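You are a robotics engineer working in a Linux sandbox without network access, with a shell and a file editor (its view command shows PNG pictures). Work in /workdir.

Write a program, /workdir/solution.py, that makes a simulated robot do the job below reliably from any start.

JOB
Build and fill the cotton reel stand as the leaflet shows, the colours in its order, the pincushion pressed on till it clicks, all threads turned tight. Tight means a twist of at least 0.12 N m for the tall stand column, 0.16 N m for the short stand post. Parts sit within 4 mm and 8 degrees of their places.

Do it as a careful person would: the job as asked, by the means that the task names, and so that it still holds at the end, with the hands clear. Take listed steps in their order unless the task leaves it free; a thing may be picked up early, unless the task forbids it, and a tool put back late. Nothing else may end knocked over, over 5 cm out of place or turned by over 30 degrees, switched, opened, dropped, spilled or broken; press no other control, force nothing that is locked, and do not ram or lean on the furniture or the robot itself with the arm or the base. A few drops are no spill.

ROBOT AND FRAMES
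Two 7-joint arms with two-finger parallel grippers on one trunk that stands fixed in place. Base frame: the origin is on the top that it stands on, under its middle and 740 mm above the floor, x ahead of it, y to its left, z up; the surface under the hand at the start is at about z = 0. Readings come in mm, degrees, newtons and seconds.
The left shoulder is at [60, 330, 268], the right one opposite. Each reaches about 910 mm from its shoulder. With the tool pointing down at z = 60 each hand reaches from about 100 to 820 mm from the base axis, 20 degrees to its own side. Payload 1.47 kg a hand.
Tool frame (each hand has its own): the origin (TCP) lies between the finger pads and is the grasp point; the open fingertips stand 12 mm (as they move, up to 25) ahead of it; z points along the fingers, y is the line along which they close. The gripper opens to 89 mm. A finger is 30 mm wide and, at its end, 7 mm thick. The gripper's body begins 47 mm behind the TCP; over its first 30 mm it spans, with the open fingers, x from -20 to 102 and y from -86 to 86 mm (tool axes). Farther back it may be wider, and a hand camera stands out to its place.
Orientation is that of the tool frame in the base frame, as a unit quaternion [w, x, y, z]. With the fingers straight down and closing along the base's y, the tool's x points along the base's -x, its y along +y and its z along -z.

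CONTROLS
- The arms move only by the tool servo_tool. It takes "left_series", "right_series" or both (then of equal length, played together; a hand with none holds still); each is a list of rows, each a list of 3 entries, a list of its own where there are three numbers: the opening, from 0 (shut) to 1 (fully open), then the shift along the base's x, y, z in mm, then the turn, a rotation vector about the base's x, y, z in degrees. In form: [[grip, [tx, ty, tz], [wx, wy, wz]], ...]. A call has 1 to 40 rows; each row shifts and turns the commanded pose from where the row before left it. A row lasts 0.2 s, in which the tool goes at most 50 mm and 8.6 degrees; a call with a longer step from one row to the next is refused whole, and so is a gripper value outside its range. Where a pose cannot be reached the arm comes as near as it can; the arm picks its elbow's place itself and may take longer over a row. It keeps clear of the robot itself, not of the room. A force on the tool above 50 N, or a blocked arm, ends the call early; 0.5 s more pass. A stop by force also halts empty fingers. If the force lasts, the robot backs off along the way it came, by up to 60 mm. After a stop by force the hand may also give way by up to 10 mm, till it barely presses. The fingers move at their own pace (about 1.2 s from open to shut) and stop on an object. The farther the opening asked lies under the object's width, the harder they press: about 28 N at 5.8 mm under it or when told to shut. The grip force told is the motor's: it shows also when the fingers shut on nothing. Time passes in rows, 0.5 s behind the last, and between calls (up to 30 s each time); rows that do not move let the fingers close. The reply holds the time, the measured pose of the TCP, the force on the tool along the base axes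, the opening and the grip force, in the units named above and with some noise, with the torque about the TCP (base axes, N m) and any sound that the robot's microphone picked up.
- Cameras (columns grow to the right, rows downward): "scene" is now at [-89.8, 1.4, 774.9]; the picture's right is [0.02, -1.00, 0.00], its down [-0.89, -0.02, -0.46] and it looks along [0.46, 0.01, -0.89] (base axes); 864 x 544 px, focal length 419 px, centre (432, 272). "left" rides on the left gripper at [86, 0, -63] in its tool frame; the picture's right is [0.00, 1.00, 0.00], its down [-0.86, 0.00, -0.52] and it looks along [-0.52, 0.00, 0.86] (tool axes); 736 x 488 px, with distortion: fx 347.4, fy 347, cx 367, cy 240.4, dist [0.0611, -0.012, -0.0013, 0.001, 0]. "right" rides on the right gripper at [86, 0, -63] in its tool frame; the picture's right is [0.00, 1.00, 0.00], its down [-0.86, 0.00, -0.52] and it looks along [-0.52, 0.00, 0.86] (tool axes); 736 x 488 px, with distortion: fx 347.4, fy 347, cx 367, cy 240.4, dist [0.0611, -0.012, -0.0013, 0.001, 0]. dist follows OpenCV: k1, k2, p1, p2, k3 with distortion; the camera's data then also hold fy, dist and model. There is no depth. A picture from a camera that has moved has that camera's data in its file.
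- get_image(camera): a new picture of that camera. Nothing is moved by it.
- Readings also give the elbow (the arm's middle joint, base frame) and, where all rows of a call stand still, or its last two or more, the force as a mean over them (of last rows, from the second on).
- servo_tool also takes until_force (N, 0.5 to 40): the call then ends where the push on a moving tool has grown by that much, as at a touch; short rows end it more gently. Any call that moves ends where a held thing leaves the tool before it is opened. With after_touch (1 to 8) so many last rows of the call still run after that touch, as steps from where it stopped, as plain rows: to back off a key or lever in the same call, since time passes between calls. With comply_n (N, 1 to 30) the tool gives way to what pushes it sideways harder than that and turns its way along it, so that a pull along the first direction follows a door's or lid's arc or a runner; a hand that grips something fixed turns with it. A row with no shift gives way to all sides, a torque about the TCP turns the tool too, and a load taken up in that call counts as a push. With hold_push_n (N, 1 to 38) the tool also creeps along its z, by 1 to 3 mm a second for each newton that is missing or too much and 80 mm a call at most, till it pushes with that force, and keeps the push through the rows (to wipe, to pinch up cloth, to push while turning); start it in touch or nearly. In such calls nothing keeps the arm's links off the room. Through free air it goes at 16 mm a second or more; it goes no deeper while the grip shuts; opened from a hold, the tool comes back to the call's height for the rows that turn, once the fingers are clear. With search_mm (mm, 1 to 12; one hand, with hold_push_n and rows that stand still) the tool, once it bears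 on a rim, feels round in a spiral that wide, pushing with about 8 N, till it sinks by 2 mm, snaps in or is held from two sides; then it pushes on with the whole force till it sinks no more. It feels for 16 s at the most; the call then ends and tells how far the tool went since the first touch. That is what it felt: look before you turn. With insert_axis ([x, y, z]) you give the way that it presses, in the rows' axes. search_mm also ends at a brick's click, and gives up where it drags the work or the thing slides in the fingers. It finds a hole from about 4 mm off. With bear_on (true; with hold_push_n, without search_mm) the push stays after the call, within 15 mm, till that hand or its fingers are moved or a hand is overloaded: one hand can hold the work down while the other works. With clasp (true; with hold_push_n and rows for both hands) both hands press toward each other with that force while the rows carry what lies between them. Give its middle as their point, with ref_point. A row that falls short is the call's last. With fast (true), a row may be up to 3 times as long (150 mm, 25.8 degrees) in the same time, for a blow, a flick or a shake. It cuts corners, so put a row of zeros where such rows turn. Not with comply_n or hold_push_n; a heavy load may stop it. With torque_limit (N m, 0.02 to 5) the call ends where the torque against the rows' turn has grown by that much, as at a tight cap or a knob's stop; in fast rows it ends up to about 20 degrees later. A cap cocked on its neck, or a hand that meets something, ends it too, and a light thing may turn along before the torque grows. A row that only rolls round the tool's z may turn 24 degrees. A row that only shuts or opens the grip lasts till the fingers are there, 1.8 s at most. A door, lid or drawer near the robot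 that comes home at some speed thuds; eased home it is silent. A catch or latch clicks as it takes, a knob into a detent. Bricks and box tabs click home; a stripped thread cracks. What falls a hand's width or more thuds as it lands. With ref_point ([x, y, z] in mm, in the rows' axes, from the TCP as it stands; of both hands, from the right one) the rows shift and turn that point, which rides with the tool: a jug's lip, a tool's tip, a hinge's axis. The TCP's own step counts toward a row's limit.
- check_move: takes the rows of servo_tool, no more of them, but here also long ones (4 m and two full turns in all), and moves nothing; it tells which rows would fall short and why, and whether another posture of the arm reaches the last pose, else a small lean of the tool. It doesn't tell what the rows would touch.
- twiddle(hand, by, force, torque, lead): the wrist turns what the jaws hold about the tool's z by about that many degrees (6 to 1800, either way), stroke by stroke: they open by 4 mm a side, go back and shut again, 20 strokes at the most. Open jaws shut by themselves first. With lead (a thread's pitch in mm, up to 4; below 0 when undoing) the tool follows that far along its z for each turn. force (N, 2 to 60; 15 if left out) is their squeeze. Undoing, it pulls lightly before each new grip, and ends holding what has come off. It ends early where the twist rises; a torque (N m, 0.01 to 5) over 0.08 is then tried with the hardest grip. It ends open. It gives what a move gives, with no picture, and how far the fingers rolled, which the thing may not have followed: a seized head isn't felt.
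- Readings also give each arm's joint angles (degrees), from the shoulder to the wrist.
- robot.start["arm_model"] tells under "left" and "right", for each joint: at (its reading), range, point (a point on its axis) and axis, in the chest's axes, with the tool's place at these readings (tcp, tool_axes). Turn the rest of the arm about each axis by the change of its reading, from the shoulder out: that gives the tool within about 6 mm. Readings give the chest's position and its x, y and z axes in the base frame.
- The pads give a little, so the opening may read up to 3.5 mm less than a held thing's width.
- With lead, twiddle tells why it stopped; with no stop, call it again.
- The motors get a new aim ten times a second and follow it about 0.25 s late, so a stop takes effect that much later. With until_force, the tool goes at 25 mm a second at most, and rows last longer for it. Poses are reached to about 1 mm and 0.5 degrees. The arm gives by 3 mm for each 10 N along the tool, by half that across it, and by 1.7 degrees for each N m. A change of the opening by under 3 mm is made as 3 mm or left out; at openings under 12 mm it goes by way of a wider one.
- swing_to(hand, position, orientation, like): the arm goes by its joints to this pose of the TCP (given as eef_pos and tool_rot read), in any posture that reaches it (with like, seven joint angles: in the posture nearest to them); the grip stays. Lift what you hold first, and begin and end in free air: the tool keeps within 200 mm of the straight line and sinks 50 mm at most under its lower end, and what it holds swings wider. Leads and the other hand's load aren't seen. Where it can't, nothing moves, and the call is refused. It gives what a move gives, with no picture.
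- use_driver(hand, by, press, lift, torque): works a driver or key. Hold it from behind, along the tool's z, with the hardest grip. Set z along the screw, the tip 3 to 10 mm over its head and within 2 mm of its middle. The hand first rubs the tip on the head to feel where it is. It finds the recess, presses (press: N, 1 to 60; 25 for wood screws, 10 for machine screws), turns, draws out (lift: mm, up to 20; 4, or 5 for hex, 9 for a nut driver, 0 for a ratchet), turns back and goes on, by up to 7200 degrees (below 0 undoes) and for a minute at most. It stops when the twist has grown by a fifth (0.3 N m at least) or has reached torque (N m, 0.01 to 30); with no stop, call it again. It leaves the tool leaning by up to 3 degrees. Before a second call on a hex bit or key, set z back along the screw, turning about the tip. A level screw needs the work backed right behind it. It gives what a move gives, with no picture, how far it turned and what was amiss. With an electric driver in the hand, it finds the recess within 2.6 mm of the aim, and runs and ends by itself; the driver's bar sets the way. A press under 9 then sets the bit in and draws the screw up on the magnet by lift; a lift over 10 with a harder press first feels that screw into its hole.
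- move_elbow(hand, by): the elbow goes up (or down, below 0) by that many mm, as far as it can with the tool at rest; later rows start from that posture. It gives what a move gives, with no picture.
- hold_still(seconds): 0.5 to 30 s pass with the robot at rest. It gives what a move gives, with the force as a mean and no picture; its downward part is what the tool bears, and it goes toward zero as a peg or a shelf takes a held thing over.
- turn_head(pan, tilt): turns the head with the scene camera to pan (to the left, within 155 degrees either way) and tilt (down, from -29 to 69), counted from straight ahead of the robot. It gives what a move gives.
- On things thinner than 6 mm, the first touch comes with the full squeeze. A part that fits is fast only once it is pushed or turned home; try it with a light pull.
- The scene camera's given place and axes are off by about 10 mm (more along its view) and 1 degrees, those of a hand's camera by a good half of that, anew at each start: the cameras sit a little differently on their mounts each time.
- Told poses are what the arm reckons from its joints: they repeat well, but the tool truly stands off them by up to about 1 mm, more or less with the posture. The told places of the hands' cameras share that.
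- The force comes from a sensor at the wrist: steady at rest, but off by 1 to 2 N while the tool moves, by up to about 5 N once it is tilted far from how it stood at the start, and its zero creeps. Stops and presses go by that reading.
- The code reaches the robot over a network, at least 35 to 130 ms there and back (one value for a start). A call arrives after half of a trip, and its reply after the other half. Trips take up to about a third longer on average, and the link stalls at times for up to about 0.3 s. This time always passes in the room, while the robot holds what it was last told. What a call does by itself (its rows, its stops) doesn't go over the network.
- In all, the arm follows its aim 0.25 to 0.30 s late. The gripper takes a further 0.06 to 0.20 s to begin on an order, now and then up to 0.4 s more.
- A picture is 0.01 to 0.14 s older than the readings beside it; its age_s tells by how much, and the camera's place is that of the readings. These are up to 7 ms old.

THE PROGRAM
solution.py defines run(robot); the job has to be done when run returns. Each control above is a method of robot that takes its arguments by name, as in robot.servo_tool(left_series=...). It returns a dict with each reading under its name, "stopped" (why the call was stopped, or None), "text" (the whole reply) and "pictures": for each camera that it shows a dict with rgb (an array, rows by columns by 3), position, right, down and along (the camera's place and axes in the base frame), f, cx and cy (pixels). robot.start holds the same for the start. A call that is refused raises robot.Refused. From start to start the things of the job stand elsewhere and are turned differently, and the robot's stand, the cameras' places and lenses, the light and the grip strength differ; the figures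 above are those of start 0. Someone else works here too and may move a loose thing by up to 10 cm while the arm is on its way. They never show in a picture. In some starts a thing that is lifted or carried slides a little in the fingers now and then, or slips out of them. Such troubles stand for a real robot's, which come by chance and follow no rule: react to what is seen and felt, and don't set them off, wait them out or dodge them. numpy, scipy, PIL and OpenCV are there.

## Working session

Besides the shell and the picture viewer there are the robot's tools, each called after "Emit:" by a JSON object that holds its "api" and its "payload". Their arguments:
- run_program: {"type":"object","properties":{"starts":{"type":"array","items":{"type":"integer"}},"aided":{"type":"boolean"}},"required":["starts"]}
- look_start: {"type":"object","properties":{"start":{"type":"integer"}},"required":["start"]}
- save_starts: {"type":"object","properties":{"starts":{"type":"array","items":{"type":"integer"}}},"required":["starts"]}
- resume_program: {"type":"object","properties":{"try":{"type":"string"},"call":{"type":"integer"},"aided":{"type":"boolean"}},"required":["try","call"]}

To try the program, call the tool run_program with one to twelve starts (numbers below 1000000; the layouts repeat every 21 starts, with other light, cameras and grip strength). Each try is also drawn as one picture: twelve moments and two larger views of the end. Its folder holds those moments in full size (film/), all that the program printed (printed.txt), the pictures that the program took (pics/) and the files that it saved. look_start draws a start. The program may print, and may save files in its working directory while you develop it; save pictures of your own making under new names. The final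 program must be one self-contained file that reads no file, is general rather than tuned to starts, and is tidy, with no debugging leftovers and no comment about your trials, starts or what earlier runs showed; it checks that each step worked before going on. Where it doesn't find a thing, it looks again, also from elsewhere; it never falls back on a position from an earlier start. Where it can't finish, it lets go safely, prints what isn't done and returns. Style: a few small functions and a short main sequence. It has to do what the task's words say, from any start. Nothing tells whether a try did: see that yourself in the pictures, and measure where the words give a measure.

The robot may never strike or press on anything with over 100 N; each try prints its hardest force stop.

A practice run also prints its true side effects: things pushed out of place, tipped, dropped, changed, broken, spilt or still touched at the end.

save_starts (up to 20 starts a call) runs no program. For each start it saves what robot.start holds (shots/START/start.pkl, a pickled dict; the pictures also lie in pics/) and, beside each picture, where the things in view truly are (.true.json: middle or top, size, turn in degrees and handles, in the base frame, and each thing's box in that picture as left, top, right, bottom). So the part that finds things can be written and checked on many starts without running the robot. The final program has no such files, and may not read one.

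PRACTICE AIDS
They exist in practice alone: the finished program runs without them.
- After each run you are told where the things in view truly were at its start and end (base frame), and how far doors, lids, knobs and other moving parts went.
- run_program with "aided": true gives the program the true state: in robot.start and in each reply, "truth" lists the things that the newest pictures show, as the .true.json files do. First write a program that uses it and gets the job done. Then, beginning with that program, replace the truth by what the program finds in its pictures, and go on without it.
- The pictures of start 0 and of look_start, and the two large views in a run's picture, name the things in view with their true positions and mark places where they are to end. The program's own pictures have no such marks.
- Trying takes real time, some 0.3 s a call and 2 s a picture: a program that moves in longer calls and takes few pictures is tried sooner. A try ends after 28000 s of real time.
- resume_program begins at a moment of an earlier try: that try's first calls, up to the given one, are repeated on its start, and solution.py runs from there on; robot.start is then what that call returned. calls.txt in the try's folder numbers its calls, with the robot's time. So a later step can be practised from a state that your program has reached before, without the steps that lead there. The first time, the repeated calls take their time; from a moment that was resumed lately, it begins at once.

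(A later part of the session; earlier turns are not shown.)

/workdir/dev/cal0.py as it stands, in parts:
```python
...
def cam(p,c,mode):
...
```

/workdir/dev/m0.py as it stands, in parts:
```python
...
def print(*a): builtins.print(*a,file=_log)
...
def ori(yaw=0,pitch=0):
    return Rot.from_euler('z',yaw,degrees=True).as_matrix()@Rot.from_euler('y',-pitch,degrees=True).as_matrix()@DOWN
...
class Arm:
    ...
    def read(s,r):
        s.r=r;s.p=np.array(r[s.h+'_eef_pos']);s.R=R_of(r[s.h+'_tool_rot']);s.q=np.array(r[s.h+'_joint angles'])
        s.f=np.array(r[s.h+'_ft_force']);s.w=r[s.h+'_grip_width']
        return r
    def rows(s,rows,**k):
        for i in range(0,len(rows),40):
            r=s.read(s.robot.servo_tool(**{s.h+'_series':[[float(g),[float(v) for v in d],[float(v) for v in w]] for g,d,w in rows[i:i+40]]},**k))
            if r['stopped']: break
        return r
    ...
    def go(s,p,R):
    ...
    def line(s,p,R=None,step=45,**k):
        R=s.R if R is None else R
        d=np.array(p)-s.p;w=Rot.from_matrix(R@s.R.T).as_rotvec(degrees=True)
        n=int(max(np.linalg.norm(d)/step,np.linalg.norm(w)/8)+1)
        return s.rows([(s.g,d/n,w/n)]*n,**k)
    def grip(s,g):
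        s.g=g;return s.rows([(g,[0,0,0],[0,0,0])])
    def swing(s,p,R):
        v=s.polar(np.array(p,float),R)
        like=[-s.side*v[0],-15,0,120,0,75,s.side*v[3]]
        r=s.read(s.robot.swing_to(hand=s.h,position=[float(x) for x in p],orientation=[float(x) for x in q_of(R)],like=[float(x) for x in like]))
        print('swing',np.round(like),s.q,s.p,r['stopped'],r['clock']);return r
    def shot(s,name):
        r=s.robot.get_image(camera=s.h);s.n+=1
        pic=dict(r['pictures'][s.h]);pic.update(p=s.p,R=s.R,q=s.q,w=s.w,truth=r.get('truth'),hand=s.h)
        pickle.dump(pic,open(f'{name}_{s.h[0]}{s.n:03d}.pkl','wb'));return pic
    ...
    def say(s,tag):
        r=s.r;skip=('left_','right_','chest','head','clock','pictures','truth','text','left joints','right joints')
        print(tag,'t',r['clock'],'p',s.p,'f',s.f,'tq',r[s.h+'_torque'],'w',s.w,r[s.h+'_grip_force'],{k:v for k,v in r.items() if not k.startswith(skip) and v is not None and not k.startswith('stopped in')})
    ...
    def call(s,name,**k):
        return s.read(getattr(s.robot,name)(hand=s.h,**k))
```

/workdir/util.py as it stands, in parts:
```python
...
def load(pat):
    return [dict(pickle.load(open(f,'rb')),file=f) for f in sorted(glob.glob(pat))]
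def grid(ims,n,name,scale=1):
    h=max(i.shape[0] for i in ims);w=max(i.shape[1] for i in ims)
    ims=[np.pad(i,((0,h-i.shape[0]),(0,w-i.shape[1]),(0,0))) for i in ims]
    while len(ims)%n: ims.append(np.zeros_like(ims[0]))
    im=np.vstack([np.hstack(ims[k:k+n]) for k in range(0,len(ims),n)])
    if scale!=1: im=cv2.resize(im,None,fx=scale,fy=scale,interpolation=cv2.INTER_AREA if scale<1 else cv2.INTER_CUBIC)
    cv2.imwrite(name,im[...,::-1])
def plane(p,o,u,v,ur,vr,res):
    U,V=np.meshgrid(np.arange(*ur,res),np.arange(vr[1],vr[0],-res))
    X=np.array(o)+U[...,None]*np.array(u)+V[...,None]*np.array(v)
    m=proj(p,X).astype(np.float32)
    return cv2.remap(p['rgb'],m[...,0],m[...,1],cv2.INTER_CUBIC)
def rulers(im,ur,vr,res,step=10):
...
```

```bash
cd /workdir; tail -2 runs/007_start0/calls.txt; cat > dev/e4.py <<'EOF'
Z=[0,0,0]
def truth(A,key):
    A.shot('t');T=A.robot.get_image(camera='scene')['truth']
    print([(t['centre'],t['yaw'],t['tilt']) for t in T if key in t['name']])
def side(A,B,name,z):
    s=-A.side
    A.swing([330,20*-s,260],ori(90*s));A.shot('held'+name)
    B.swing([330,200*s,260],ori(-90*s));B.go([330,110*s,255-z],ori(-90*s,59));B.shot('side'+name);B.go([330,100*s,190-z],ori(-90*s,85));B.shot('side'+name)
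    B.go([330,300*s,260],ori(-90*s));
def put(A,h,zpre,zend,yaw,f=4):
    A.swing([*h,zpre+90],ori(yaw));A.line([*h,zpre],ori(yaw));A.shot('over')
    A.line([*h,zend-4],step=4,until_force=f);A.say('touch')
    if A.p[2]>zend+2:
        A.rows([(0,Z,Z)]*3,hold_push_n=5,search_mm=3);A.say('search')
def pick(A,xy,z,yaw,g):
    A.swing([*xy,220],ori(yaw));A.grip(g);A.line([*xy,z+50],ori(yaw));A.shot('pre');A.line([*xy,z],ori(yaw));A.grip(0);A.say('grip');A.shot('held');A.line([*xy,z+50],step=20);A.line([*xy,230])
def run(robot):
    L=Arm(robot,'left');Rr=Arm(robot,'right');L.g=.2
    c=np.array([270.2,-17.3])
    hs=[c+64*np.array([np.cos(a),np.sin(a)]) for a in np.radians(-92.7+45+90*np.arange(4))]
    A=L;A.line(A.p+[0,0,60])
    pick(A,(362,155),68,8,.25);side(L,Rr,'pin',30);Rr.swing([170,-736,300],ori(105));put(A,hs[0],92,69,132);A.grip(.2);A.line(A.p+[0,0,150])
    pick(A,(367,122),68,8,.25);put(A,hs[3],92,69,42);A.grip(.2);A.line(A.p+[0,0,150])
    pick(A,(267,172),44,180,.55);side(L,Rr,'lreel',20);Rr.swing([170,-736,300],ori(105));put(A,hs[1],122,64,-138);A.grip(.48);A.line(A.p+[0,0,150])
    pick(A,(372,347),44,180,.55);put(A,hs[3]+[1.2,0],122,64,42);A.grip(.48);A.line(A.p+[0,0,150]);truth(A,'large')
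    pick(A,(442,27),35,-176+90,.45);side(L,Rr,'plate',10);Rr.swing([170,-736,300],ori(105))
    A.swing([*c,260],ori(177.3));A.line([*c,185],ori(177.3));A.shot('over');A.line([*c,130],step=4,until_force=4);A.say('touch')
    if A.p[2]>137: A.rows([(0,Z,Z)]*3,hold_push_n=5,search_mm=3);A.say('search')
    A.shot('on');A.grip(.42);A.line(A.p+[0,0,100]);truth(A,'plate')
    L.swing([170,736,300],ori(255))
EOF
cat dev/m0.py dev/e4.py > solution.py
```

```text
105 267.3 s servo_tool
106 267.4 s get_image
```

Emit:
{"api": "resume_program", "payload": {"try": "007_start0", "call": 76, "aided": true}}

```text
start 0: the program ran to its end; ended at 392 s after 112 calls; force stops 0; side effects: none; picture: runs/008_start0/film.png
truly, at the start (base frame, mm): iron stand foot middle [271.0, -18.0, 16.0], turned -93.0 degrees; brass reel pin middle [352.0, 223.0, 37.0], turned 98.0 degrees; brass reel pin middle [357.0, 189.0, 37.0], turned 98.0 degrees; brass reel pin middle [362.0, 155.0, 37.0], turned 98.0 degrees; brass reel pin middle [367.0, 122.0, 37.0], turned 98.0 degrees; large cotton reel middle [145.0, 212.0, 21.0], turned 39.0 degrees; large cotton reel middle [267.0, 172.0, 21.0], turned -70.0 degrees; large cotton reel middle [103.0, -1.0, 21.0], turned -119.0 degrees; large cotton reel middle [372.0, 347.0, 21.0], turned -65.0 degrees; upper tier plate middle [442.0, 27.0, 21.0], turned -176.0 degrees; small cotton reel middle [349.0, -197.0, 14.0], turned 56.0 degrees; small cotton reel middle [151.0, -146.0, 14.0], turned -157.0 degrees; small cotton reel middle [305.0, -219.0, 14.0], turned 96.0 degrees; small cotton reel middle [295.0, -144.0, 14.0], turned 44.0 degrees; tall stand column middle [474.0, -240.0, 61.0], turned -83.0 degrees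; short stand post middle [208.0, -171.0, 31.0], turned -61.0 degrees
truly, at the end (base frame, mm): iron stand foot middle [271.0, -18.0, 16.0], turned -93.0 degrees; brass reel pin middle [293.0, 52.0, 23.0], turned 82.0 degrees; brass reel pin middle [357.0, 189.0, 37.0], turned 98.0 degrees; brass reel pin middle [314.0, -65.0, 38.0], turned -138.0 degrees; brass reel pin middle [198.0, -95.0, 14.0], turned 128.0 degrees; large cotton reel middle [145.0, 212.0, 21.0], turned 39.0 degrees; large cotton reel middle [316.0, 24.0, 41.0], turned -31.0 degrees; large cotton reel middle [103.0, -1.0, 21.0], turned -119.0 degrees; large cotton reel middle [225.0, -60.0, 41.0], turned 157.0 degrees; upper tier plate middle [271.0, -18.0, 126.0], turned 86.0 degrees; small cotton reel middle [349.0, -197.0, 14.0], turned 56.0 degrees; small cotton reel middle [151.0, -146.0, 14.0], turned -157.0 degrees; small cotton reel middle [305.0, -219.0, 14.0], turned 96.0 degrees; small cotton reel middle [295.0, -144.0, 14.0], turned 44.0 degrees; tall stand column middle [271.0, -18.0, 81.0], turned -106.0 degrees; short stand post middle [208.0, -171.0, 31.0], turned -61.0 degrees
```

```bash
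cd /workdir; cat $(ls -d runs/*|tail -1)/log.txt | cut -c1-220 | tr -s ' ' | grep -v '^swing\|^right \[\|^left \['
```

```text
grip t 214.6 p [362.1 154.8 67.9] f [-0.1 -0.3 0.1] tq [0.05, -0.01, -0.01] w 6.7 28.0 {}
touch t 242.6 p [313.5 -64.7 69. ] f [ 0.1 -0.2 0.7] tq [0.01, 0.04, 0.0] w 6.7 27.6 {'stopped': "stopped in row 7 (left hand): the force on the tool changed by as much as was asked; the commanded pose now lies on the 
grip t 253.7 p [367. 122.1 67.6] f [ 0.1 -0.1 0.1] tq [0.01, 0.0, -0.01] w 6.7 27.2 {}
touch t 261.0 p [223.3 -59.8 81.8] f [ 0. -0.1 0.8] tq [0.04, -0.02, -0.01] w 6.7 27.8 {'stopped': "stopped in row 5 (left hand): the force on the tool changed by as much as was asked; the commanded pose now lies on t
search t 278.2 p [227.6 -60.1 81.3] f [-1.7 1.7 5.4] tq [0.17, 0.03, 0.01] w 6.7 27.8 {'the left tool went since the first touch': [3.9, 0.0, -0.3]}
grip t 289.0 p [267.1 171.9 43.8] f [-0.3 -0.1 0.5] tq [0.03, -0.03, -0.01] w 31.6 27.6 {}
touch t 313.9 p [317.7 26. 70.3] f [0. 0. 1.] tq [0.06, 0.0, -0.01] w 31.6 28.3 {'stopped': "stopped in row 15 (left hand): the force on the tool changed by as much as was asked; the commanded pose now lies on the row
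search t 321.3 p [315.6 24.1 64.2] f [-0.3 -0.2 0.7] tq [0.02, 0.03, -0.01] w 31.3 27.8 {'stopped': 'stopped in row 3 (left hand): it sank and bears again, or is held from two sides; the commanded pose is now the meas
grip t 331.1 p [372.5 347.2 44. ] f [ 0. -0.3 0.2] tq [0.03, -0.02, -0.01] w 31.6 28.1 {}
touch t 341.7 p [224.1 -60.1 64.2] f [-0.1 0.1 0.5] tq [0.0, -0.02, -0.01] w 31.6 27.7 {'stopped': "stopped in row 16 (left hand): the force on the tool changed by as much as was asked; the commanded pose now lies on 
[([145.0, 212.0, 21.0], 39.0, 0), ([316.0, 24.0, 41.0], -31.0, 0), ([103.0, -1.0, 21.0], -119.0, 0), ([225.0, -60.0, 41.0], 157.0, 0)]
grip t 354.4 p [442.3 26.7 34.8] f [0.1 0. 0. ] tq [0.0, 0.0, -0.01] w 26.7 27.5 {}
touch t 378.6 p [270.6 -17.5 140. ] f [-0.4 0. 0.5] tq [0.03, -0.04, 0.0] w 26.7 27.5 {'stopped': "stopped in row 14 (left hand): the force on the tool changed by as much as was asked; the commanded pose now lies on t
search t 384.4 p [271. -17.8 139.8] f [-0.8 0.5 0.3] tq [0.02, -0.04, -0.01] w 26.7 27.7 {'stopped': 'stopped in row 3 (left hand): it sank and bears again, or is held from two sides; the commanded pose is now the mea
[([271.0, -18.0, 126.0], 86.0, 0)]
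```

```bash
cd /workdir; ls runs/008_start0/*.pkl | xargs -n1 basename | tr '\n' ' '; python3 -c "
from util import *
P=[p for n in ['pre','held','over'] for p in load(f'runs/008_start0/{n}_*')]
P.sort(key=lambda p:p['file'][-7:])
ims=[p['rgb'][60:,168:568] for p in P]
grid(ims,5,'tmp/a.jpg',.8)"
```

```text
held_l002.pkl held_l006.pkl held_l009.pkl held_l013.pkl held_l017.pkl heldlreel_l010.pkl heldpin_l003.pkl heldplate_l018.pkl on_l020.pkl over_l004.pkl over_l007.pkl over_l011.pkl over_l014.pkl over_l019.pkl pre_l001.pkl pre_l005.pkl pre_l008.pkl pre_l012.pkl pre_l016.pkl sidelreel_r003.pkl sidelreel_r004.pkl sidepin_r001.pkl sidepin_r002.pkl sideplate_r005.pkl sideplate_r006.pkl t_l015.pkl t_l021.pkl 
```

View /workdir/tmp/a.jpg

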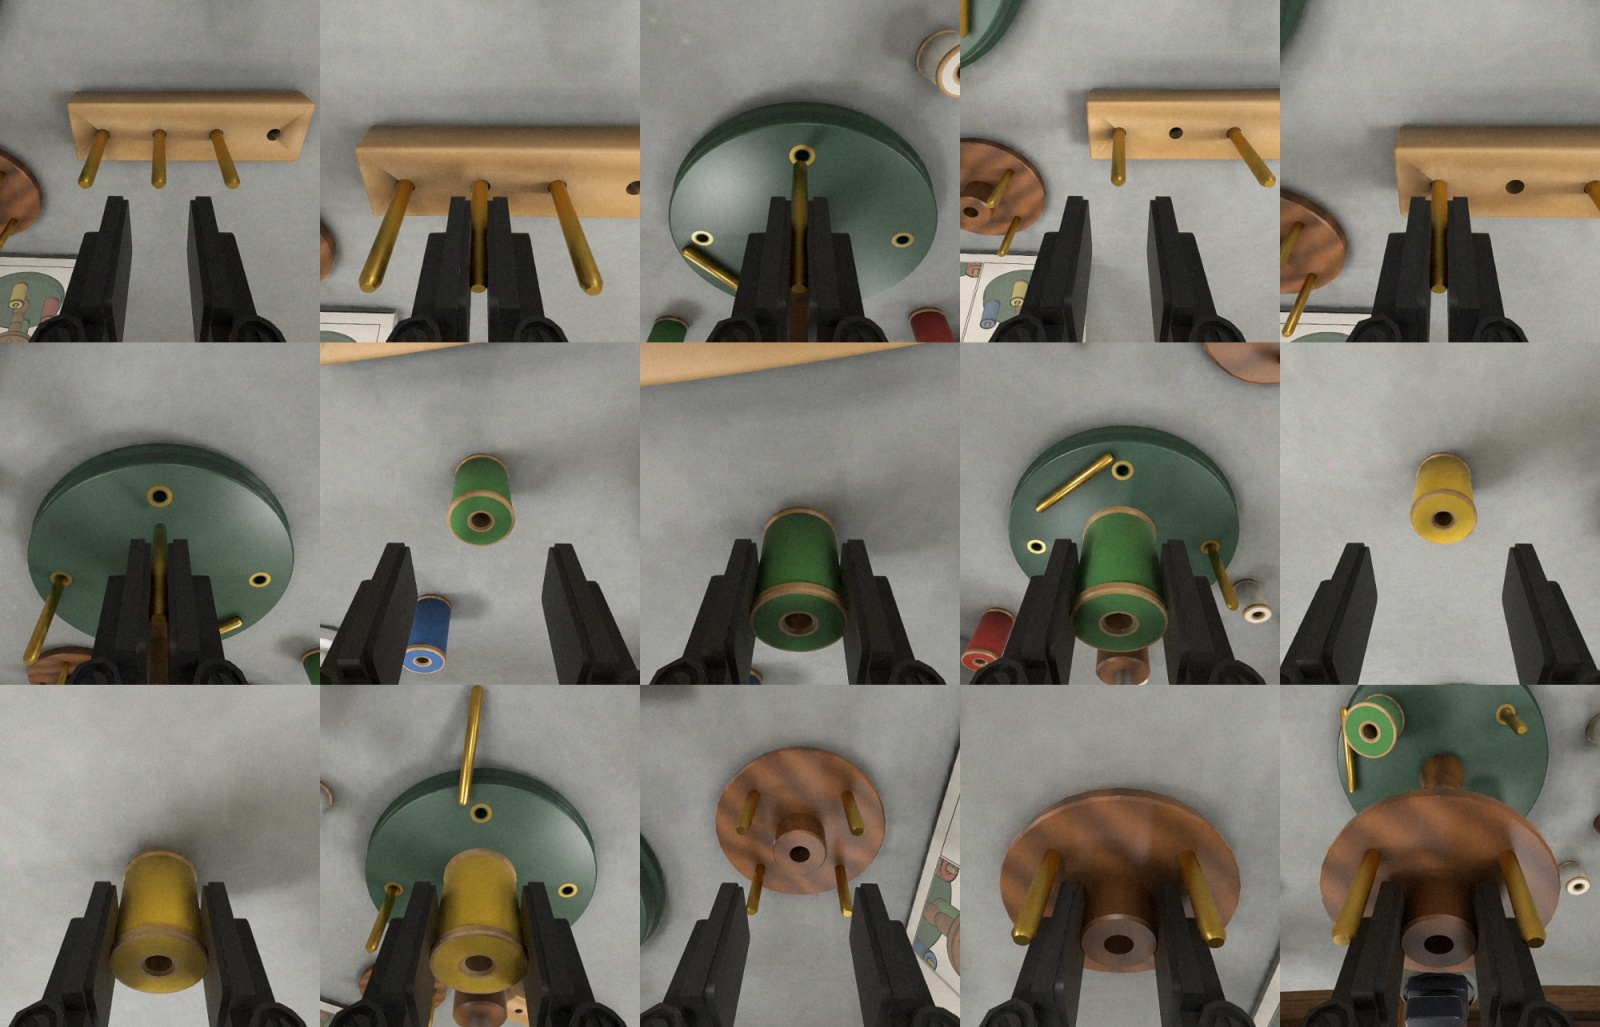

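```bash
cd /workdir; cat > dev/prof.py <<'EOF'
from cal0 import *
C=pickle.load(open('tmp/cal1.pkl','rb'))
ims=[]
for pat,t,ur,vr in [('006_start0/sidecol',[330,-30,260-79.6],(-25,25),(-10,130)),('008_start0/sidepin',[330,20,260-63],(-15,15),(-10,130)),('008_start0/sidelreel',[330,20,260-43.8],(-25,25),(-10,130)),('008_start0/sideplate',[330,20,260-34.8],(-50,50),(-10,130))]:
    P=load(f'runs/{pat}*');P=[cam(p,C[p['hand'][0],1],1) for p in P]
    print(P[0]['position'],t)
    ims.append(rulers(plane(P[0],t,[1,0,0],[0,0,1],ur,vr,.16),ur,vr,.16))
    if 'plate' in pat: ims.append(P[1]['rgb'][100:400,218:518])
    if 'lreel' in pat: x=P[1]['rgb'][100:400,218:518]
ims[-1]=np.pad(np.vstack([ims[-1],x]),((0,275),(0,0),(0,0)))
cv2.imwrite('tmp/a.png',np.hstack(ims)[...,::-1])
EOF
python3 dev/prof.py
```

```text
[331.08 208.84 187.83] [330, -30, 180.4]
[ 329.99 -202.61  172.25] [330, 20, 197]
[ 329.33 -201.99  182.65] [330, 20, 216.2]
[ 329.44 -201.89  192.34] [330, 20, 225.2]
```

View /workdir/tmp/a.png

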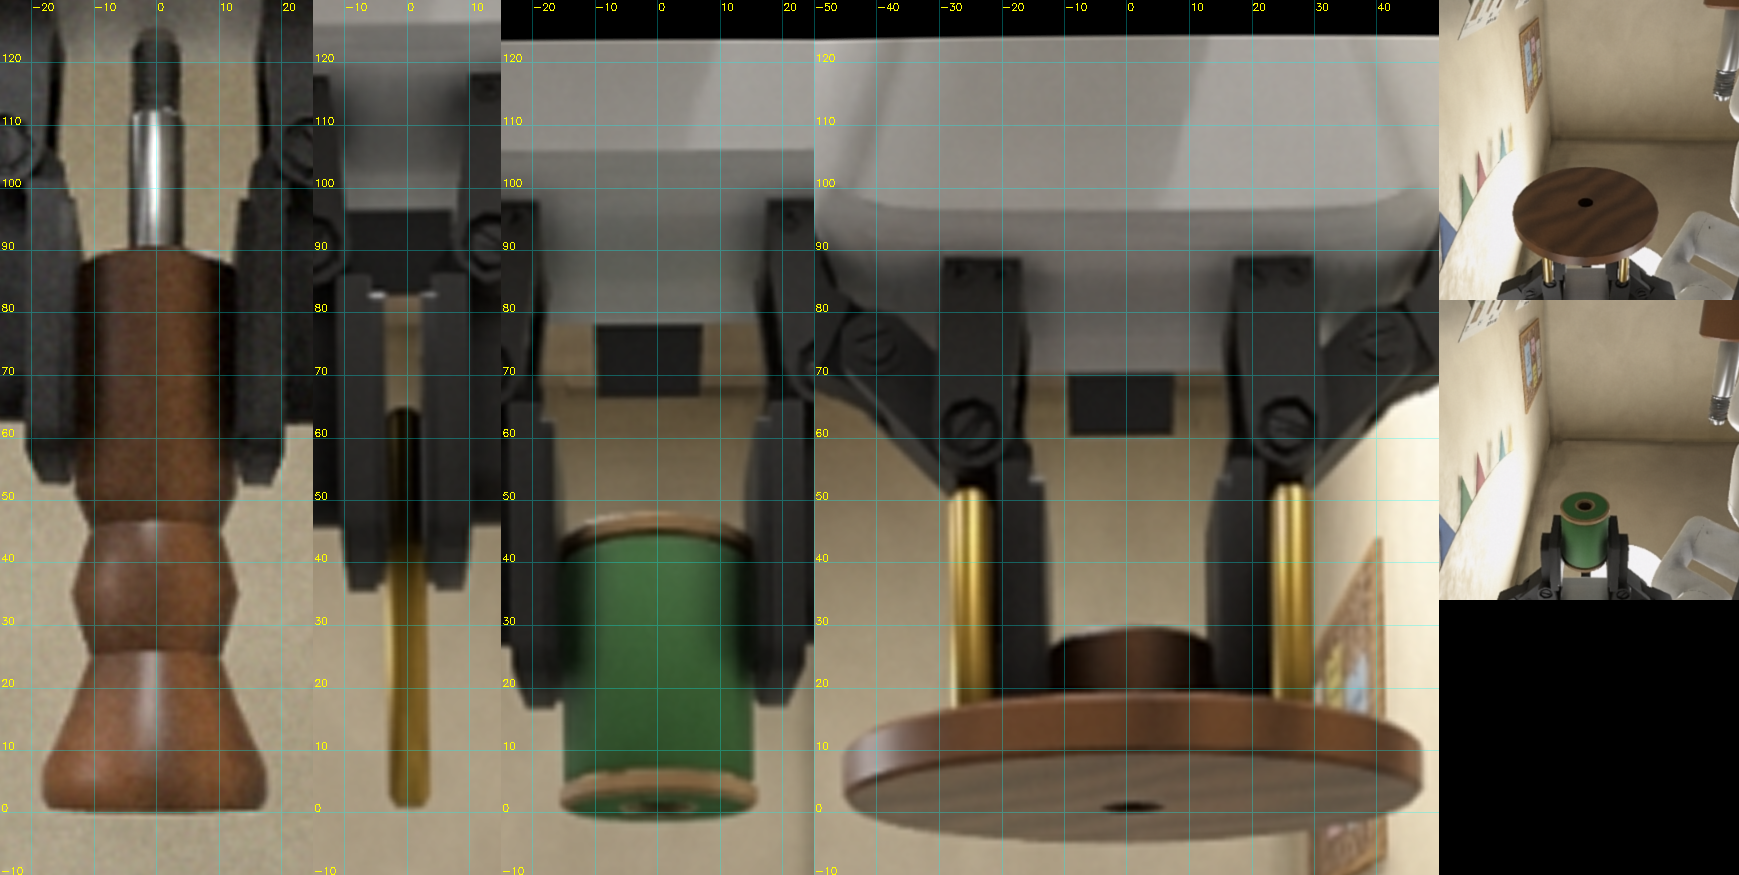

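```bash
cd /workdir; tail -2 runs/008_start0/calls.txt; python3 - <<'EOF'
s=open('/workdir/dev/e4.py').read()
s=s[:s.index('def run')]+'''
def run(robot):
    L=Arm(robot,'left');A=Arm(robot,'right');L.g=.42
    c=np.array([271.3,-17.2])
    pick(A,(208,-171),52,-120,.45);side(A,L,'post',20);L.swing([170,736,300],ori(255))
    A.swing([*c,290],ori(-120));A.line([*c,205],ori(-120));A.shot('over');A.line([*c,170],step=4,until_force=4);A.say('touch')
    if A.p[2]>189: A.rows([(0,Z,Z)]*3,hold_push_n=5,search_mm=3);A.say('search')
    for i in range(4):
        A.call('twiddle',by=1800,force=20,torque=.19,lead=1.25);A.say('tw')
        if A.r['stopped']:break
    A.g=.45;A.line(A.p+[0,0,60]);truth(A,'p');A.line(A.p+[0,0,60])
    yaw=[t for t in robot.get_image(camera='right')['truth'] if 'plate' in t['name']][0]['yaw']
    a=(yaw+45)%90-90;h=c+31.7*np.array([np.cos(np.radians(a)),np.sin(np.radians(a))]);print(a,h)
    pick(A,(349,-197),34,180,.45);side(A,L,'sreel',20);L.swing([170,736,300],ori(255))
    put(A,h,196,147,a+180);A.shot('on');A.grip(.38);A.line(A.p+[0,0,150]);truth(A,'small')
    cu=[t for t in robot.get_image(camera='right')['truth'] if 'cush' in t['name']]
    A.swing([400,-310,150],ori(-90));cu=[t for t in robot.get_image(camera='right')['truth'] if 'cush' in t['name']];print(cu)
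    pick(A,cu[0]['centre'][:2],28,-90,.7);side(A,L,'cush',15);L.swing([170,736,300],ori(255))
    A.swing([*c,300],ori(-120));A.line([*c,235],ori(-120));A.shot('over');A.line([*c,200],step=4,until_force=4);A.say('touch')
    for f in (8,14,20,26):
        A.line(A.p+[0,0,-15],step=2,until_force=f);A.say('press %d'%f);print(A.r['text'].split('head pan')[-1])
    A.shot('on');A.grip(.7);A.line(A.p+[0,0,80]);truth(A,'')
'''
open('/workdir/dev/e5.py','w').write(s)
EOF
cat dev/m0.py dev/e5.py > solution.py
```

```text
187 387.9 s get_image
188 391.6 s swing_to
```

Emit:
{"api": "resume_program", "payload": {"try": "008_start0", "call": 188, "aided": true}}

```text
start 0: the program crashed; ended at 597 s after 61 calls; force stops 0; side effects: none; picture: runs/009_start0/film.png
truly, at the start (base frame, mm): iron stand foot middle [271.0, -18.0, 16.0], turned -93.0 degrees; brass reel pin middle [352.0, 223.0, 37.0], turned 98.0 degrees; brass reel pin middle [357.0, 189.0, 37.0], turned 98.0 degrees; brass reel pin middle [362.0, 155.0, 37.0], turned 98.0 degrees; brass reel pin middle [367.0, 122.0, 37.0], turned 98.0 degrees; large cotton reel middle [145.0, 212.0, 21.0], turned 39.0 degrees; large cotton reel middle [267.0, 172.0, 21.0], turned -70.0 degrees; large cotton reel middle [103.0, -1.0, 21.0], turned -119.0 degrees; large cotton reel middle [372.0, 347.0, 21.0], turned -65.0 degrees; upper tier plate middle [442.0, 27.0, 21.0], turned -176.0 degrees; small cotton reel middle [349.0, -197.0, 14.0], turned 56.0 degrees; small cotton reel middle [151.0, -146.0, 14.0], turned -157.0 degrees; small cotton reel middle [305.0, -219.0, 14.0], turned 96.0 degrees; small cotton reel middle [295.0, -144.0, 14.0], turned 44.0 degrees; tall stand column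 middle [474.0, -240.0, 61.0], turned -83.0 degrees; short stand post middle [208.0, -171.0, 31.0], turned -61.0 degrees
truly, at the end (base frame, mm): iron stand foot middle [271.0, -18.0, 16.0], turned -93.0 degrees; brass reel pin middle [294.0, 52.0, 23.0], turned 82.0 degrees; brass reel pin middle [357.0, 189.0, 37.0], turned 98.0 degrees; brass reel pin middle [314.0, -66.0, 38.0], turned -138.0 degrees; brass reel pin middle [197.0, -96.0, 14.0], turned 128.0 degrees; large cotton reel middle [145.0, 212.0, 21.0], turned 39.0 degrees; large cotton reel middle [316.0, 23.0, 41.0], turned -32.0 degrees; large cotton reel middle [103.0, -1.0, 21.0], turned -119.0 degrees; large cotton reel middle [225.0, -60.0, 41.0], turned 157.0 degrees; upper tier plate middle [271.0, -18.0, 126.0], turned 86.0 degrees; small cotton reel middle [293.0, -43.0, 127.0], turned 6.0 degrees; small cotton reel middle [151.0, -146.0, 14.0], turned -157.0 degrees; small cotton reel middle [305.0, -219.0, 14.0], turned 96.0 degrees; small cotton reel middle [295.0, -144.0, 14.0], turned 44.0 degrees; tall stand column middle [271.0, -18.0, 81.0], turned -106.0 degrees; short stand post middle [271.0, -18.0, 162.0], turned -96.0 degrees
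Traceback (most recent call last):
  File "solution.py", line 109, in run
    pick(A,cu[0]['centre'][:2],28,-90,.7);side(A,L,'cush',15);L.swing([170,736,300],ori(255))
           ~~^^^
IndexError: list index out of range
```

```bash
cd /workdir; cat $(ls -d runs/*|tail -1)/log.txt | sed 's/stopped in row//; s/the commanded pose now.*got//; s/the force on the tool changed by as much as was asked/F/' | cut -c1-420 | tr -s ' ' | grep -v '^swing\|^right \[\|^left \['
```

```text
grip t 400.6 p [ 208.2 -171.2 52.7] f [-0.7 -0.3 -0.2] tq [0.05, -0.12, 0.01] w 24.9 27.5 {}
touch t 426.5 p [271. -17.7 189.2] f [-0.5 -1. 0.1] tq [0.01, -0.07, 0.01] w 24.9 27.6 {'stopped': " 6 (right hand): F; "}
search t 438.4 p [269.2 -18.8 189.5] f [ 0.1 -0.3 0.4] tq [0.05, -0.03, 0.0] w 24.4 27.5 {'stopped': ' 3 (right hand): it sank and bears again, or is held from two sides; the commanded pose is now the measured one', 'the right tool went since the first touch': [-1.8, -1.2, 0.5]}
tw t 503.9 p [271.5 -17.6 185.7] f [-0.3 -0.3 -0.1] tq [0.05, -0.05, 0.0] w 37.7 0.0 {'fingers rolled': 1100.0, 'strokes': 7}
tw t 549.4 p [270.8 -18.2 184.8] f [-0.9 -0.8 -0.6] tq [0.12, -0.14, 0.0] w 37.7 0.2 {'stopped': 'the twist at the wrist rose to the torque asked for', 'fingers rolled': 362.0, 'strokes': 5}
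[([294.0, 52.0, 23.0], 82.0, 90), ([357.0, 189.0, 37.0], 98.0, 0), ([314.0, -66.0, 38.0], -138.0, 0), ([197.0, -96.0, 14.0], 128.0, 111), ([271.0, -18.0, 126.0], 86.0, 0), ([271.0, -18.0, 162.0], -96.0, 0)]
-49.0 [292.09707122 -41.12429369]
grip t 557.8 p [ 349.3 -197.4 34.2] f [-0.4 -0.3 0. ] tq [0.05, -0.07, 0.0] w 22.9 28.0 {}
touch t 583.3 p [292.4 -40.9 181.2] f [-0.6 -1. 0.6] tq [0.11, -0.06, 0.0] w 22.9 28.6 {'stopped': " 6 (right hand): F; "}
search t 590.0 p [293.1 -42.5 147.4] f [ 0.2 -0.3 0.2] tq [0.08, -0.01, 0.01] w 22.9 27.6 {'stopped': ' 3 (right hand): it sank and bears again, or is held from two sides; the commanded pose is now the measured one', 'the right tool went since the first touch': [0.5, -1.9, -34.0]}
[([293.0, -43.0, 127.0], 6.0, 0), ([151.0, -146.0, 14.0], -157.0, 0), ([305.0, -219.0, 14.0], 96.0, 0), ([295.0, -144.0, 14.0], 44.0, 0)]
[]
```

```bash
cd /workdir; tail -3 runs/009_start0/calls.txt; cat > dev/t.py <<'EOF'
from cal0 import *
C=pickle.load(open('tmp/cal1.pkl','rb'))
for p in load('runs/005_start0/cush*'):
    p=cam(p,C['r',1],1);im=plane(p,[405,-300,20],[1,0,0],[0,1,0],(-60,60),(-60,60),.5).astype(float)
    m=(im[...,0]>im[...,1]*1.7)&(im[...,2]>im[...,1]*.9);i,j=np.nonzero(m);print(405-60+.5*(j.min()+j.max())/2,-300+60-.5*(i.min()+i.max())/2)
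EOF
python3 dev/t.py
```

```text
247 593.0 s get_image
248 597.3 s swing_to
249 597.4 s get_image
405.0 -311.75
405.5 -311.25
410.25 -313.0
```

```bash
cd /workdir; python3 - <<'EOF'
s=open('/workdir/dev/e5.py').read()
i=s.index("    pick(A,(208");j=s.index("    pick(A,cu[0]")
s=s[:i]+"    cu=[{'centre':[404.3,-311.5]}];A.g=.38\n"+s[j:]
open('/workdir/dev/e6.py','w').write(s)
EOF
cat dev/m0.py dev/e6.py > solution.py
```

```text
(no output)
```

Emit:
{"api": "resume_program", "payload": {"try": "009_start0", "call": 248, "aided": true}}

```text
start 0: the program ran to its end; ended at 624 s after 31 calls; force stops 0; side effects: none; picture: runs/010_start0/film.png
truly, at the start (base frame, mm): iron stand foot middle [271.0, -18.0, 16.0], turned -93.0 degrees; brass reel pin middle [352.0, 223.0, 37.0], turned 98.0 degrees; brass reel pin middle [357.0, 189.0, 37.0], turned 98.0 degrees; brass reel pin middle [362.0, 155.0, 37.0], turned 98.0 degrees; brass reel pin middle [367.0, 122.0, 37.0], turned 98.0 degrees; large cotton reel middle [145.0, 212.0, 21.0], turned 39.0 degrees; large cotton reel middle [267.0, 172.0, 21.0], turned -70.0 degrees; large cotton reel middle [103.0, -1.0, 21.0], turned -119.0 degrees; large cotton reel middle [372.0, 347.0, 21.0], turned -65.0 degrees; upper tier plate middle [442.0, 27.0, 21.0], turned -176.0 degrees; small cotton reel middle [349.0, -197.0, 14.0], turned 56.0 degrees; small cotton reel middle [151.0, -146.0, 14.0], turned -157.0 degrees; small cotton reel middle [305.0, -219.0, 14.0], turned 96.0 degrees; small cotton reel middle [295.0, -144.0, 14.0], turned 44.0 degrees; tall stand column middle [474.0, -240.0, 61.0], turned -83.0 degrees; short stand post middle [208.0, -171.0, 31.0], turned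 -61.0 degrees
truly, at the end (base frame, mm): iron stand foot middle [271.0, -18.0, 16.0], turned -93.0 degrees; brass reel pin middle [293.0, 52.0, 23.0], turned 82.0 degrees; brass reel pin middle [357.0, 189.0, 37.0], turned 98.0 degrees; brass reel pin middle [314.0, -65.0, 38.0], turned -138.0 degrees; brass reel pin middle [198.0, -95.0, 14.0], turned 128.0 degrees; large cotton reel middle [145.0, 212.0, 21.0], turned 39.0 degrees; large cotton reel middle [316.0, 24.0, 41.0], turned -31.0 degrees; large cotton reel middle [103.0, -1.0, 21.0], turned -119.0 degrees; large cotton reel middle [225.0, -60.0, 41.0], turned 157.0 degrees; upper tier plate middle [271.0, -18.0, 126.0], turned 84.0 degrees; small cotton reel middle [293.0, -43.0, 127.0], turned 7.0 degrees; small cotton reel middle [151.0, -146.0, 14.0], turned -157.0 degrees; small cotton reel middle [305.0, -219.0, 14.0], turned 96.0 degrees; small cotton reel middle [295.0, -144.0, 14.0], turned 44.0 degrees; tall stand column middle [271.0, -18.0, 81.0], turned -108.0 degrees; short stand post middle [271.0, -18.0, 162.0], turned -77.0 degrees
```

```bash
cd /workdir; cat $(ls -d runs/*|tail -1)/log.txt | sed 's/stopped in row//; s/the commanded pose now.*got//; s/the force on the tool changed by as much as was asked/F/' | cut -c1-420 | tr -s ' ' | grep -v '^swing\|^right \[\|^left \['
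```

```text
grip t 586.0 p [ 405.2 -311.1 28.2] f [-0.6 -1. 0. ] tq [0.14, -0.07, 0.01] w 42.0 26.8 {}
touch t 613.9 p [271.4 -16.9 213. ] f [-0.5 -0.9 0.8] tq [0.1, -0.05, 0.0] w 42.0 26.9 {'stopped': " 8 (right hand): F; "}
press 8 t 615.2 p [271.4 -16.8 213. ] f [-1. -1. 1.] tq [0.05, -0.08, 0.0] w 42.0 26.9 {'stopped': " 4 (right hand): F; "}
, tilt: [1.1, 62.8]
 4 (right hand): F; 
press 14 t 616.9 p [271.5 -16.8 213. ] f [-1.3 -1.4 0.9] tq [0.04, -0.1, 0.0] w 42.0 26.9 {'stopped': " 5 (right hand): F; "}
, tilt: [1.1, 62.8]
 5 (right hand): F; 
press 20 t 619.1 p [271.5 -16.7 213. ] f [-1.4 -2.1 1.1] tq [0.07, -0.06, 0.0] w 42.0 27.1 {'stopped': " 7 (right hand): F; "}
, tilt: [1.1, 62.8]
 7 (right hand): F; 
press 26 t 621.5 p [271.3 -17. 211.8] f [-1.2 -2.1 0.3] tq [0.12, -0.12, -0.02] w 42.0 27.2 {'stopped': " 8 (right hand): F; ", 'heard': 'snap'}
, tilt: [1.1, 62.8]
heard: snap
 8 (right hand): F; 
[([271.0, -18.0, 16.0], -93.0, 0), ([293.0, 52.0, 23.0], 82.0, 90), ([357.0, 189.0, 37.0], 98.0, 0), ([314.0, -65.0, 38.0], -138.0, 0), ([198.0, -95.0, 14.0], 128.0, 111), ([145.0, 212.0, 21.0], 39.0, 0), ([316.0, 24.0, 41.0], -31.0, 0), ([103.0, -1.0, 21.0], -119.0, 0), ([225.0, -60.0, 41.0], 157.0, 0), ([271.0, -18.0, 126.0], 84.0, 0), ([293.0, -43.0, 127.0], 7.0, 0), ([151.0, -146.0, 14.0], -157.0, 0), ([305.0, -2
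```

```bash
cd /workdir; grep twiddle runs/009_start0/calls.txt; cat > dev/e7.py <<'EOF'
Z=[0,0,0]
def run(robot):
    A=Arm(robot,'right');A.grip(0);A.say('grip')
    for i in range(16):
        A.rows([(0,Z,[0,0,-4])]+[(0,Z,Z)]*3);print(i*4+4,A.r['right_torque'],round(np.degrees(np.arctan2(-A.R[0,1],A.R[1,1])),1),A.r.get('heard'),A.r['stopped'])
        if i%4==3: print([(t['name'][:9],t['yaw']) for t in robot.get_image(camera='scene')['truth'] if 'stand' in t['name'] or 'plate' in t['name']])
EOF
cat dev/m0.py dev/e7.py > solution.py
```

```text
27 101.0 s twiddle
29 146.5 s twiddle
212 503.9 s twiddle
213 549.4 s twiddle
```

Emit:
{"api": "resume_program", "payload": {"try": "009_start0", "call": 213, "aided": true}}

```text
start 0: the program ran to its end; ended at 555 s after 21 calls; force stops 0; side effects: reel post is still touched; picture: runs/011_start0/film.png
truly, at the start (base frame, mm): iron stand foot middle [271.0, -18.0, 16.0], turned -93.0 degrees; brass reel pin middle [352.0, 223.0, 37.0], turned 98.0 degrees; brass reel pin middle [357.0, 189.0, 37.0], turned 98.0 degrees; brass reel pin middle [362.0, 155.0, 37.0], turned 98.0 degrees; brass reel pin middle [367.0, 122.0, 37.0], turned 98.0 degrees; large cotton reel middle [145.0, 212.0, 21.0], turned 39.0 degrees; large cotton reel middle [267.0, 172.0, 21.0], turned -70.0 degrees; large cotton reel middle [103.0, -1.0, 21.0], turned -119.0 degrees; large cotton reel middle [372.0, 347.0, 21.0], turned -65.0 degrees; upper tier plate middle [442.0, 27.0, 21.0], turned -176.0 degrees; small cotton reel middle [349.0, -197.0, 14.0], turned 56.0 degrees; small cotton reel middle [151.0, -146.0, 14.0], turned -157.0 degrees; small cotton reel middle [305.0, -219.0, 14.0], turned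 96.0 degrees; small cotton reel middle [295.0, -144.0, 14.0], turned 44.0 degrees; tall stand column middle [474.0, -240.0, 61.0], turned -83.0 degrees; short stand post middle [208.0, -171.0, 31.0], turned -61.0 degrees
truly, at the end (base frame, mm): iron stand foot middle [271.0, -18.0, 16.0], turned -93.0 degrees; brass reel pin middle [293.0, 52.0, 23.0], turned 82.0 degrees; brass reel pin middle [357.0, 189.0, 37.0], turned 98.0 degrees; brass reel pin middle [314.0, -65.0, 38.0], turned -138.0 degrees; brass reel pin middle [198.0, -95.0, 14.0], turned 128.0 degrees; large cotton reel middle [145.0, 212.0, 21.0], turned 39.0 degrees; large cotton reel middle [316.0, 23.0, 41.0], turned -31.0 degrees; large cotton reel middle [103.0, -1.0, 21.0], turned -119.0 degrees; large cotton reel middle [225.0, -60.0, 41.0], turned 157.0 degrees; upper tier plate middle [271.0, -18.0, 126.0], turned 78.0 degrees; small cotton reel middle [349.0, -197.0, 14.0], turned 56.0 degrees; small cotton reel middle [151.0, -146.0, 14.0], turned -157.0 degrees; small cotton reel middle [305.0, -219.0, 14.0], turned 96.0 degrees; small cotton reel middle [295.0, -144.0, 14.0], turned 44.0 degrees; tall stand column middle [271.0, -18.0, 81.0], turned -112.0 degrees; short stand post middle [271.0, -18.0, 162.0], turned -90.0 degrees
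```

```bash
cd /workdir; cat $(ls -d runs/*|tail -1)/log.txt | cut -c1-220
```

```text
grip t 532.3 p [271.2 -18.1 183.9] f [-0.5 -0.5 -0.2] tq [0.06, -0.07, 0.01] w 24.9 27.9 {}
4 [0.14, -0.06, 0.12] 103.6 None None
8 [0.08, -0.04, 0.19] 99.7 None None
12 [0.07, 0.02, 0.14] 95.9 None None
16 [0.09, -0.01, 0.15] 91.8 None None
[('iron stan', -93.0), ('upper tie', 80.0), ('tall stan', -112.0), ('short sta', -84.0)]
20 [0.13, 0.19, 0.14] 87.8 None None
24 [0.02, -0.08, 0.19] 83.8 None None
28 [0.09, -0.1, 0.18] 80.2 None None
32 [0.11, -0.06, 0.24] 76.0 None None
[('iron stan', -93.0), ('upper tie', 79.0), ('tall stan', -112.0), ('short sta', -88.0)]
36 [0.06, -0.07, 0.19] 71.9 None None
40 [0.01, -0.01, 0.16] 68.0 None None
44 [0.14, -0.11, 0.13] 63.9 None None
48 [0.15, -0.02, 0.13] 60.2 None None
[('iron stan', -93.0), ('upper tie', 78.0), ('tall stan', -112.0), ('short sta', -88.0)]
52 [0.08, 0.06, 0.16] 56.1 None None
56 [0.06, -0.08, 0.23] 52.0 None None
60 [0.07, -0.1, 0.19] 48.1 None None
64 [0.22, -0.06, 0.18] 43.9 None None
[('iron stan', -93.0), ('upper tie', 78.0), ('tall stan', -112.0), ('short sta', -90.0)]
```

```bash
cd /workdir; python3 - <<'EOF'
s=open('/workdir/dev/e4.py').read()
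s=s[:s.index('def run')]+'''
def yaws(A): return [(t['name'][:9],t['yaw'],t['centre'][2]) for t in A.r['truth'] if 'stand' in t['name'] or 'plate' in t['name']]
def tw(A,tqs):
    for tq in tqs:
        for i in range(3):
            t0=A.r['clock'];A.call('twiddle',by=1800,force=20,torque=tq,lead=1.25);r=A.r
            print(tq,round(r['clock']-t0),r['fingers rolled'],r['strokes'],r['stopped'],r.get('heard'),A.p,yaws(A))
            if r['stopped']:break
def run(robot):
    L=Arm(robot,'left');A=Arm(robot,'right');robot.get_image(camera='scene')
    L.swing([170,736,300],ori(255))
    c=np.array([271.3,-17.2])
    pick(A,(474,-240),80,-90,.55)
    A.swing([*c,250],ori(-120));A.line([*c,120],ori(-120));robot.get_image(camera='scene');A.line([*c,95],step=4,until_force=4);A.say('touch')
    tw(A,[.08,.12,.16,.2,.25,.3,.35]);A.g=.45;A.line(A.p+[0,0,150])
    pick(A,(442,27),35,-176+90,.45)
    A.swing([*c,260],ori(-92.7));A.line([*c,185],ori(-92.7));A.line([*c,130],step=4,until_force=4);A.say('touch')
    if A.p[2]>142: A.rows([(0,Z,Z)]*3,hold_push_n=5,search_mm=3);A.say('search')
    A.grip(.42);A.line(A.p+[0,0,100])
    pick(A,(208,-171),52,-120,.45)
    A.swing([*c,290],ori(-120));A.line([*c,205],ori(-120));robot.get_image(camera='scene');A.line([*c,170],step=4,until_force=4);A.say('touch')
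    if A.p[2]>191: A.rows([(0,Z,Z)]*3,hold_push_n=5,search_mm=3);A.say('search')
    tw(A,[.08,.12,.16,.2,.25,.3,.35,.4,.5,.7])
'''
open('/workdir/dev/e8.py','w').write(s)
EOF
cat dev/m0.py dev/e8.py > solution.py
```

```text
(no output)
```

Emit:
{"api": "run_program", "payload": {"starts": [0], "aided": true}}

```text
start 0: the program ran to its end; ended at 560 s after 62 calls; force stops 0; side effects: none; picture: runs/012_start0/film.png
truly, at the start (base frame, mm): iron stand foot middle [271.0, -18.0, 16.0], turned -93.0 degrees; brass reel pin middle [352.0, 223.0, 37.0], turned 98.0 degrees; brass reel pin middle [357.0, 189.0, 37.0], turned 98.0 degrees; brass reel pin middle [362.0, 155.0, 37.0], turned 98.0 degrees; brass reel pin middle [367.0, 122.0, 37.0], turned 98.0 degrees; large cotton reel middle [145.0, 212.0, 21.0], turned 39.0 degrees; large cotton reel middle [267.0, 172.0, 21.0], turned -70.0 degrees; large cotton reel middle [103.0, -1.0, 21.0], turned -119.0 degrees; large cotton reel middle [372.0, 347.0, 21.0], turned -65.0 degrees; upper tier plate middle [442.0, 27.0, 21.0], turned -176.0 degrees; small cotton reel middle [349.0, -197.0, 14.0], turned 56.0 degrees; small cotton reel middle [151.0, -146.0, 14.0], turned -157.0 degrees; small cotton reel middle [305.0, -219.0, 14.0], turned 96.0 degrees; small cotton reel middle [295.0, -144.0, 14.0], turned 44.0 degrees; tall stand column middle [474.0, -240.0, 61.0], turned -83.0 degrees; short stand post middle [208.0, -171.0, 31.0], turned -61.0 degrees
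truly, at the end (base frame, mm): iron stand foot middle [267.0, -26.0, 16.0], turned -101.0 degrees; brass reel pin middle [352.0, 223.0, 37.0], turned 98.0 degrees; brass reel pin middle [357.0, 189.0, 37.0], turned 98.0 degrees; brass reel pin middle [362.0, 155.0, 37.0], turned 98.0 degrees; brass reel pin middle [367.0, 122.0, 37.0], turned 98.0 degrees; large cotton reel middle [145.0, 212.0, 21.0], turned 39.0 degrees; large cotton reel middle [267.0, 172.0, 21.0], turned -70.0 degrees; large cotton reel middle [103.0, -1.0, 21.0], turned -119.0 degrees; large cotton reel middle [372.0, 347.0, 21.0], turned -65.0 degrees; upper tier plate middle [267.0, -26.0, 126.0], turned 169.0 degrees; small cotton reel middle [349.0, -197.0, 14.0], turned 56.0 degrees; small cotton reel middle [151.0, -146.0, 14.0], turned -157.0 degrees; small cotton reel middle [305.0, -219.0, 14.0], turned 96.0 degrees; small cotton reel middle [295.0, -144.0, 14.0], turned 44.0 degrees; tall stand column middle [267.0, -26.0, 81.0], turned 87.0 degrees; short stand post middle [267.0, -26.0, 162.0], turned -95.0 degrees
```

```bash
cd /workdir; cat $(ls -d runs/*|tail -1)/log.txt | sed 's/the twist at the wrist rose to the torque asked for/TQ/; s/{.*//' | cut -c1-320 | tr -s ' ' | grep -v '^swing\|^right \[\|^left \['
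```

```text
grip t 10.9 p [ 474.2 -240. 80. ] f [0.1 0.1 0.4] tq [-0.02, -0.03, 0.01] w 25.5 27.8 
touch t 18.4 p [271.7 -16.3 111.7] f [-0.2 -0.1 -0.6] tq [0.02, -0.03, 0.01] w 25.5 28.0 
0.08 64 1060.0 7 None None [271.2 -16.6 108.4] [('iron stan', -93.0, 16.0), ('upper tie', -176.0, 21.0), ('tall stan', -87.0, 83.0), ('short sta', -61.0, 31.0)]
0.08 47 488.0 5 TQ None [271.1 -17.1 106.3] [('iron stan', -93.0, 16.0), ('upper tie', -176.0, 21.0), ('tall stan', 106.0, 81.0), ('short sta', -61.0, 31.0)]
0.12 13 1.0 2 TQ None [270.7 -17. 106.1] [('iron stan', -93.0, 16.0), ('upper tie', -176.0, 21.0), ('tall stan', 101.0, 81.0), ('short sta', -61.0, 31.0)]
0.16 12 1.0 2 TQ None [270.7 -17. 106. ] [('iron stan', -93.0, 16.0), ('upper tie', -176.0, 21.0), ('tall stan', 96.0, 81.0), ('short sta', -61.0, 31.0)]
0.2 12 1.0 2 TQ None [270.9 -17.2 105.9] [('iron stan', -93.0, 16.0), ('upper tie', -176.0, 21.0), ('tall stan', 94.0, 81.0), ('short sta', -61.0, 31.0)]
0.25 13 1.0 2 TQ None [271. -17.2 105.8] [('iron stan', -93.0, 16.0), ('upper tie', -176.0, 21.0), ('tall stan', 93.0, 81.0), ('short sta', -61.0, 31.0)]
0.3 13 1.0 2 TQ None [270.9 -16.8 105.6] [('iron stan', -93.0, 16.0), ('upper tie', -176.0, 21.0), ('tall stan', 93.0, 81.0), ('short sta', -61.0, 31.0)]
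0.35 14 19.0 2 TQ None [271.2 -16.6 105.4] [('iron stan', -93.0, 16.0), ('upper tie', -176.0, 21.0), ('tall stan', 92.0, 81.0), ('short sta', -61.0, 31.0)]
grip t 217.5 p [441.2 27.2 35.1] f [-0.9 -0.5 0.2] tq [0.04, -0.15, 0.02] w 26.7 27.7 
touch t 226.4 p [271.8 -17.5 140.2] f [-0.7 -0.3 0.3] tq [-0.02, -0.07, 0.01] w 26.7 27.6 
grip t 235.5 p [ 208. -170.5 51.7] f [-0.7 -0.3 -0.2] tq [0.06, -0.12, 0.01] w 24.9 27.5 
touch t 242.7 p [271.3 -17.1 188.1] f [-0.7 -0.5 0.5] tq [0.05, -0.07, 0.02] w 24.9 27.6 
0.08 64 1070.0 7 None None [271.4 -16.3 184.3] [('iron stan', -93.0, 16.0), ('upper tie', 177.0, 126.0), ('tall stan', 92.0, 81.0), ('short sta', -52.0, 163.0)]
0.08 36 338.0 4 TQ None [271.3 -18. 183.6] [('iron stan', -93.0, 16.0), ('upper tie', -175.0, 126.0), ('tall stan', 101.0, 81.0), ('short sta', -65.0, 162.0)]
0.12 12 1.0 2 TQ None [271.7 -18.3 183.6] [('iron stan', -93.0, 16.0), ('upper tie', 180.0, 126.0), ('tall stan', 96.0, 81.0), ('short sta', -70.0, 162.0)]
0.16 12 1.0 2 TQ None [271.7 -18.4 183.4] [('iron stan', -93.0, 16.0), ('upper tie', -180.0, 126.0), ('tall stan', 96.0, 81.0), ('short sta', -73.0, 162.0)]
0.2 12 1.0 2 TQ None [271.5 -18.1 183.3] [('iron stan', -93.0, 16.0), ('upper tie', 180.0, 126.0), ('tall stan', 95.0, 81.0), ('short sta', -75.0, 162.0)]
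0.25 13 1.0 2 TQ None [271.6 -18.3 183.2] [('iron stan', -93.0, 16.0), ('upper tie', 177.0, 126.0), ('tall stan', 92.0, 81.0), ('short sta', -80.0, 162.0)]
0.3 12 1.0 2 TQ None [271.5 -18.3 183.2] [('iron stan', -93.0, 16.0), ('upper tie', 177.0, 126.0), ('tall stan', 92.0, 81.0), ('short sta', -81.0, 162.0)]
0.35 15 39.0 2 TQ None [270.7 -18.8 182.9] [('iron stan', -93.0, 16.0), ('upper tie', 177.0, 126.0), ('tall stan', 92.0, 81.0), ('short sta', -82.0, 162.0)]
0.4 59 319.0 6 it turns too hard, or the strokes slip, at about 0.35 N m None [266.4 -27.1 186.5] [('iron stan', -101.0, 16.0), ('upper tie', 168.0, 126.0), ('tall stan', 85.0, 81.0), ('short sta', -93.0, 162.0)]
0.5 32 262.0 4 it turns too hard, or the strokes slip, at about 0.39 N m None [265.8 -25. 185.9] [('iron stan', -101.0, 16.0), ('upper tie', 166.0, 126.0), ('tall stan', 84.0, 81.0), ('short sta', -96.0, 162.0)]
0.7 49 290.0 7 it turns too hard, or the strokes slip, at about 0.35 N m None [267. -26. 184.5] [('iron stan', -101.0, 16.0), ('upper tie', 169.0, 126.0), ('tall stan', 87.0, 81.0), ('short sta', -95.0, 162.0)]
```

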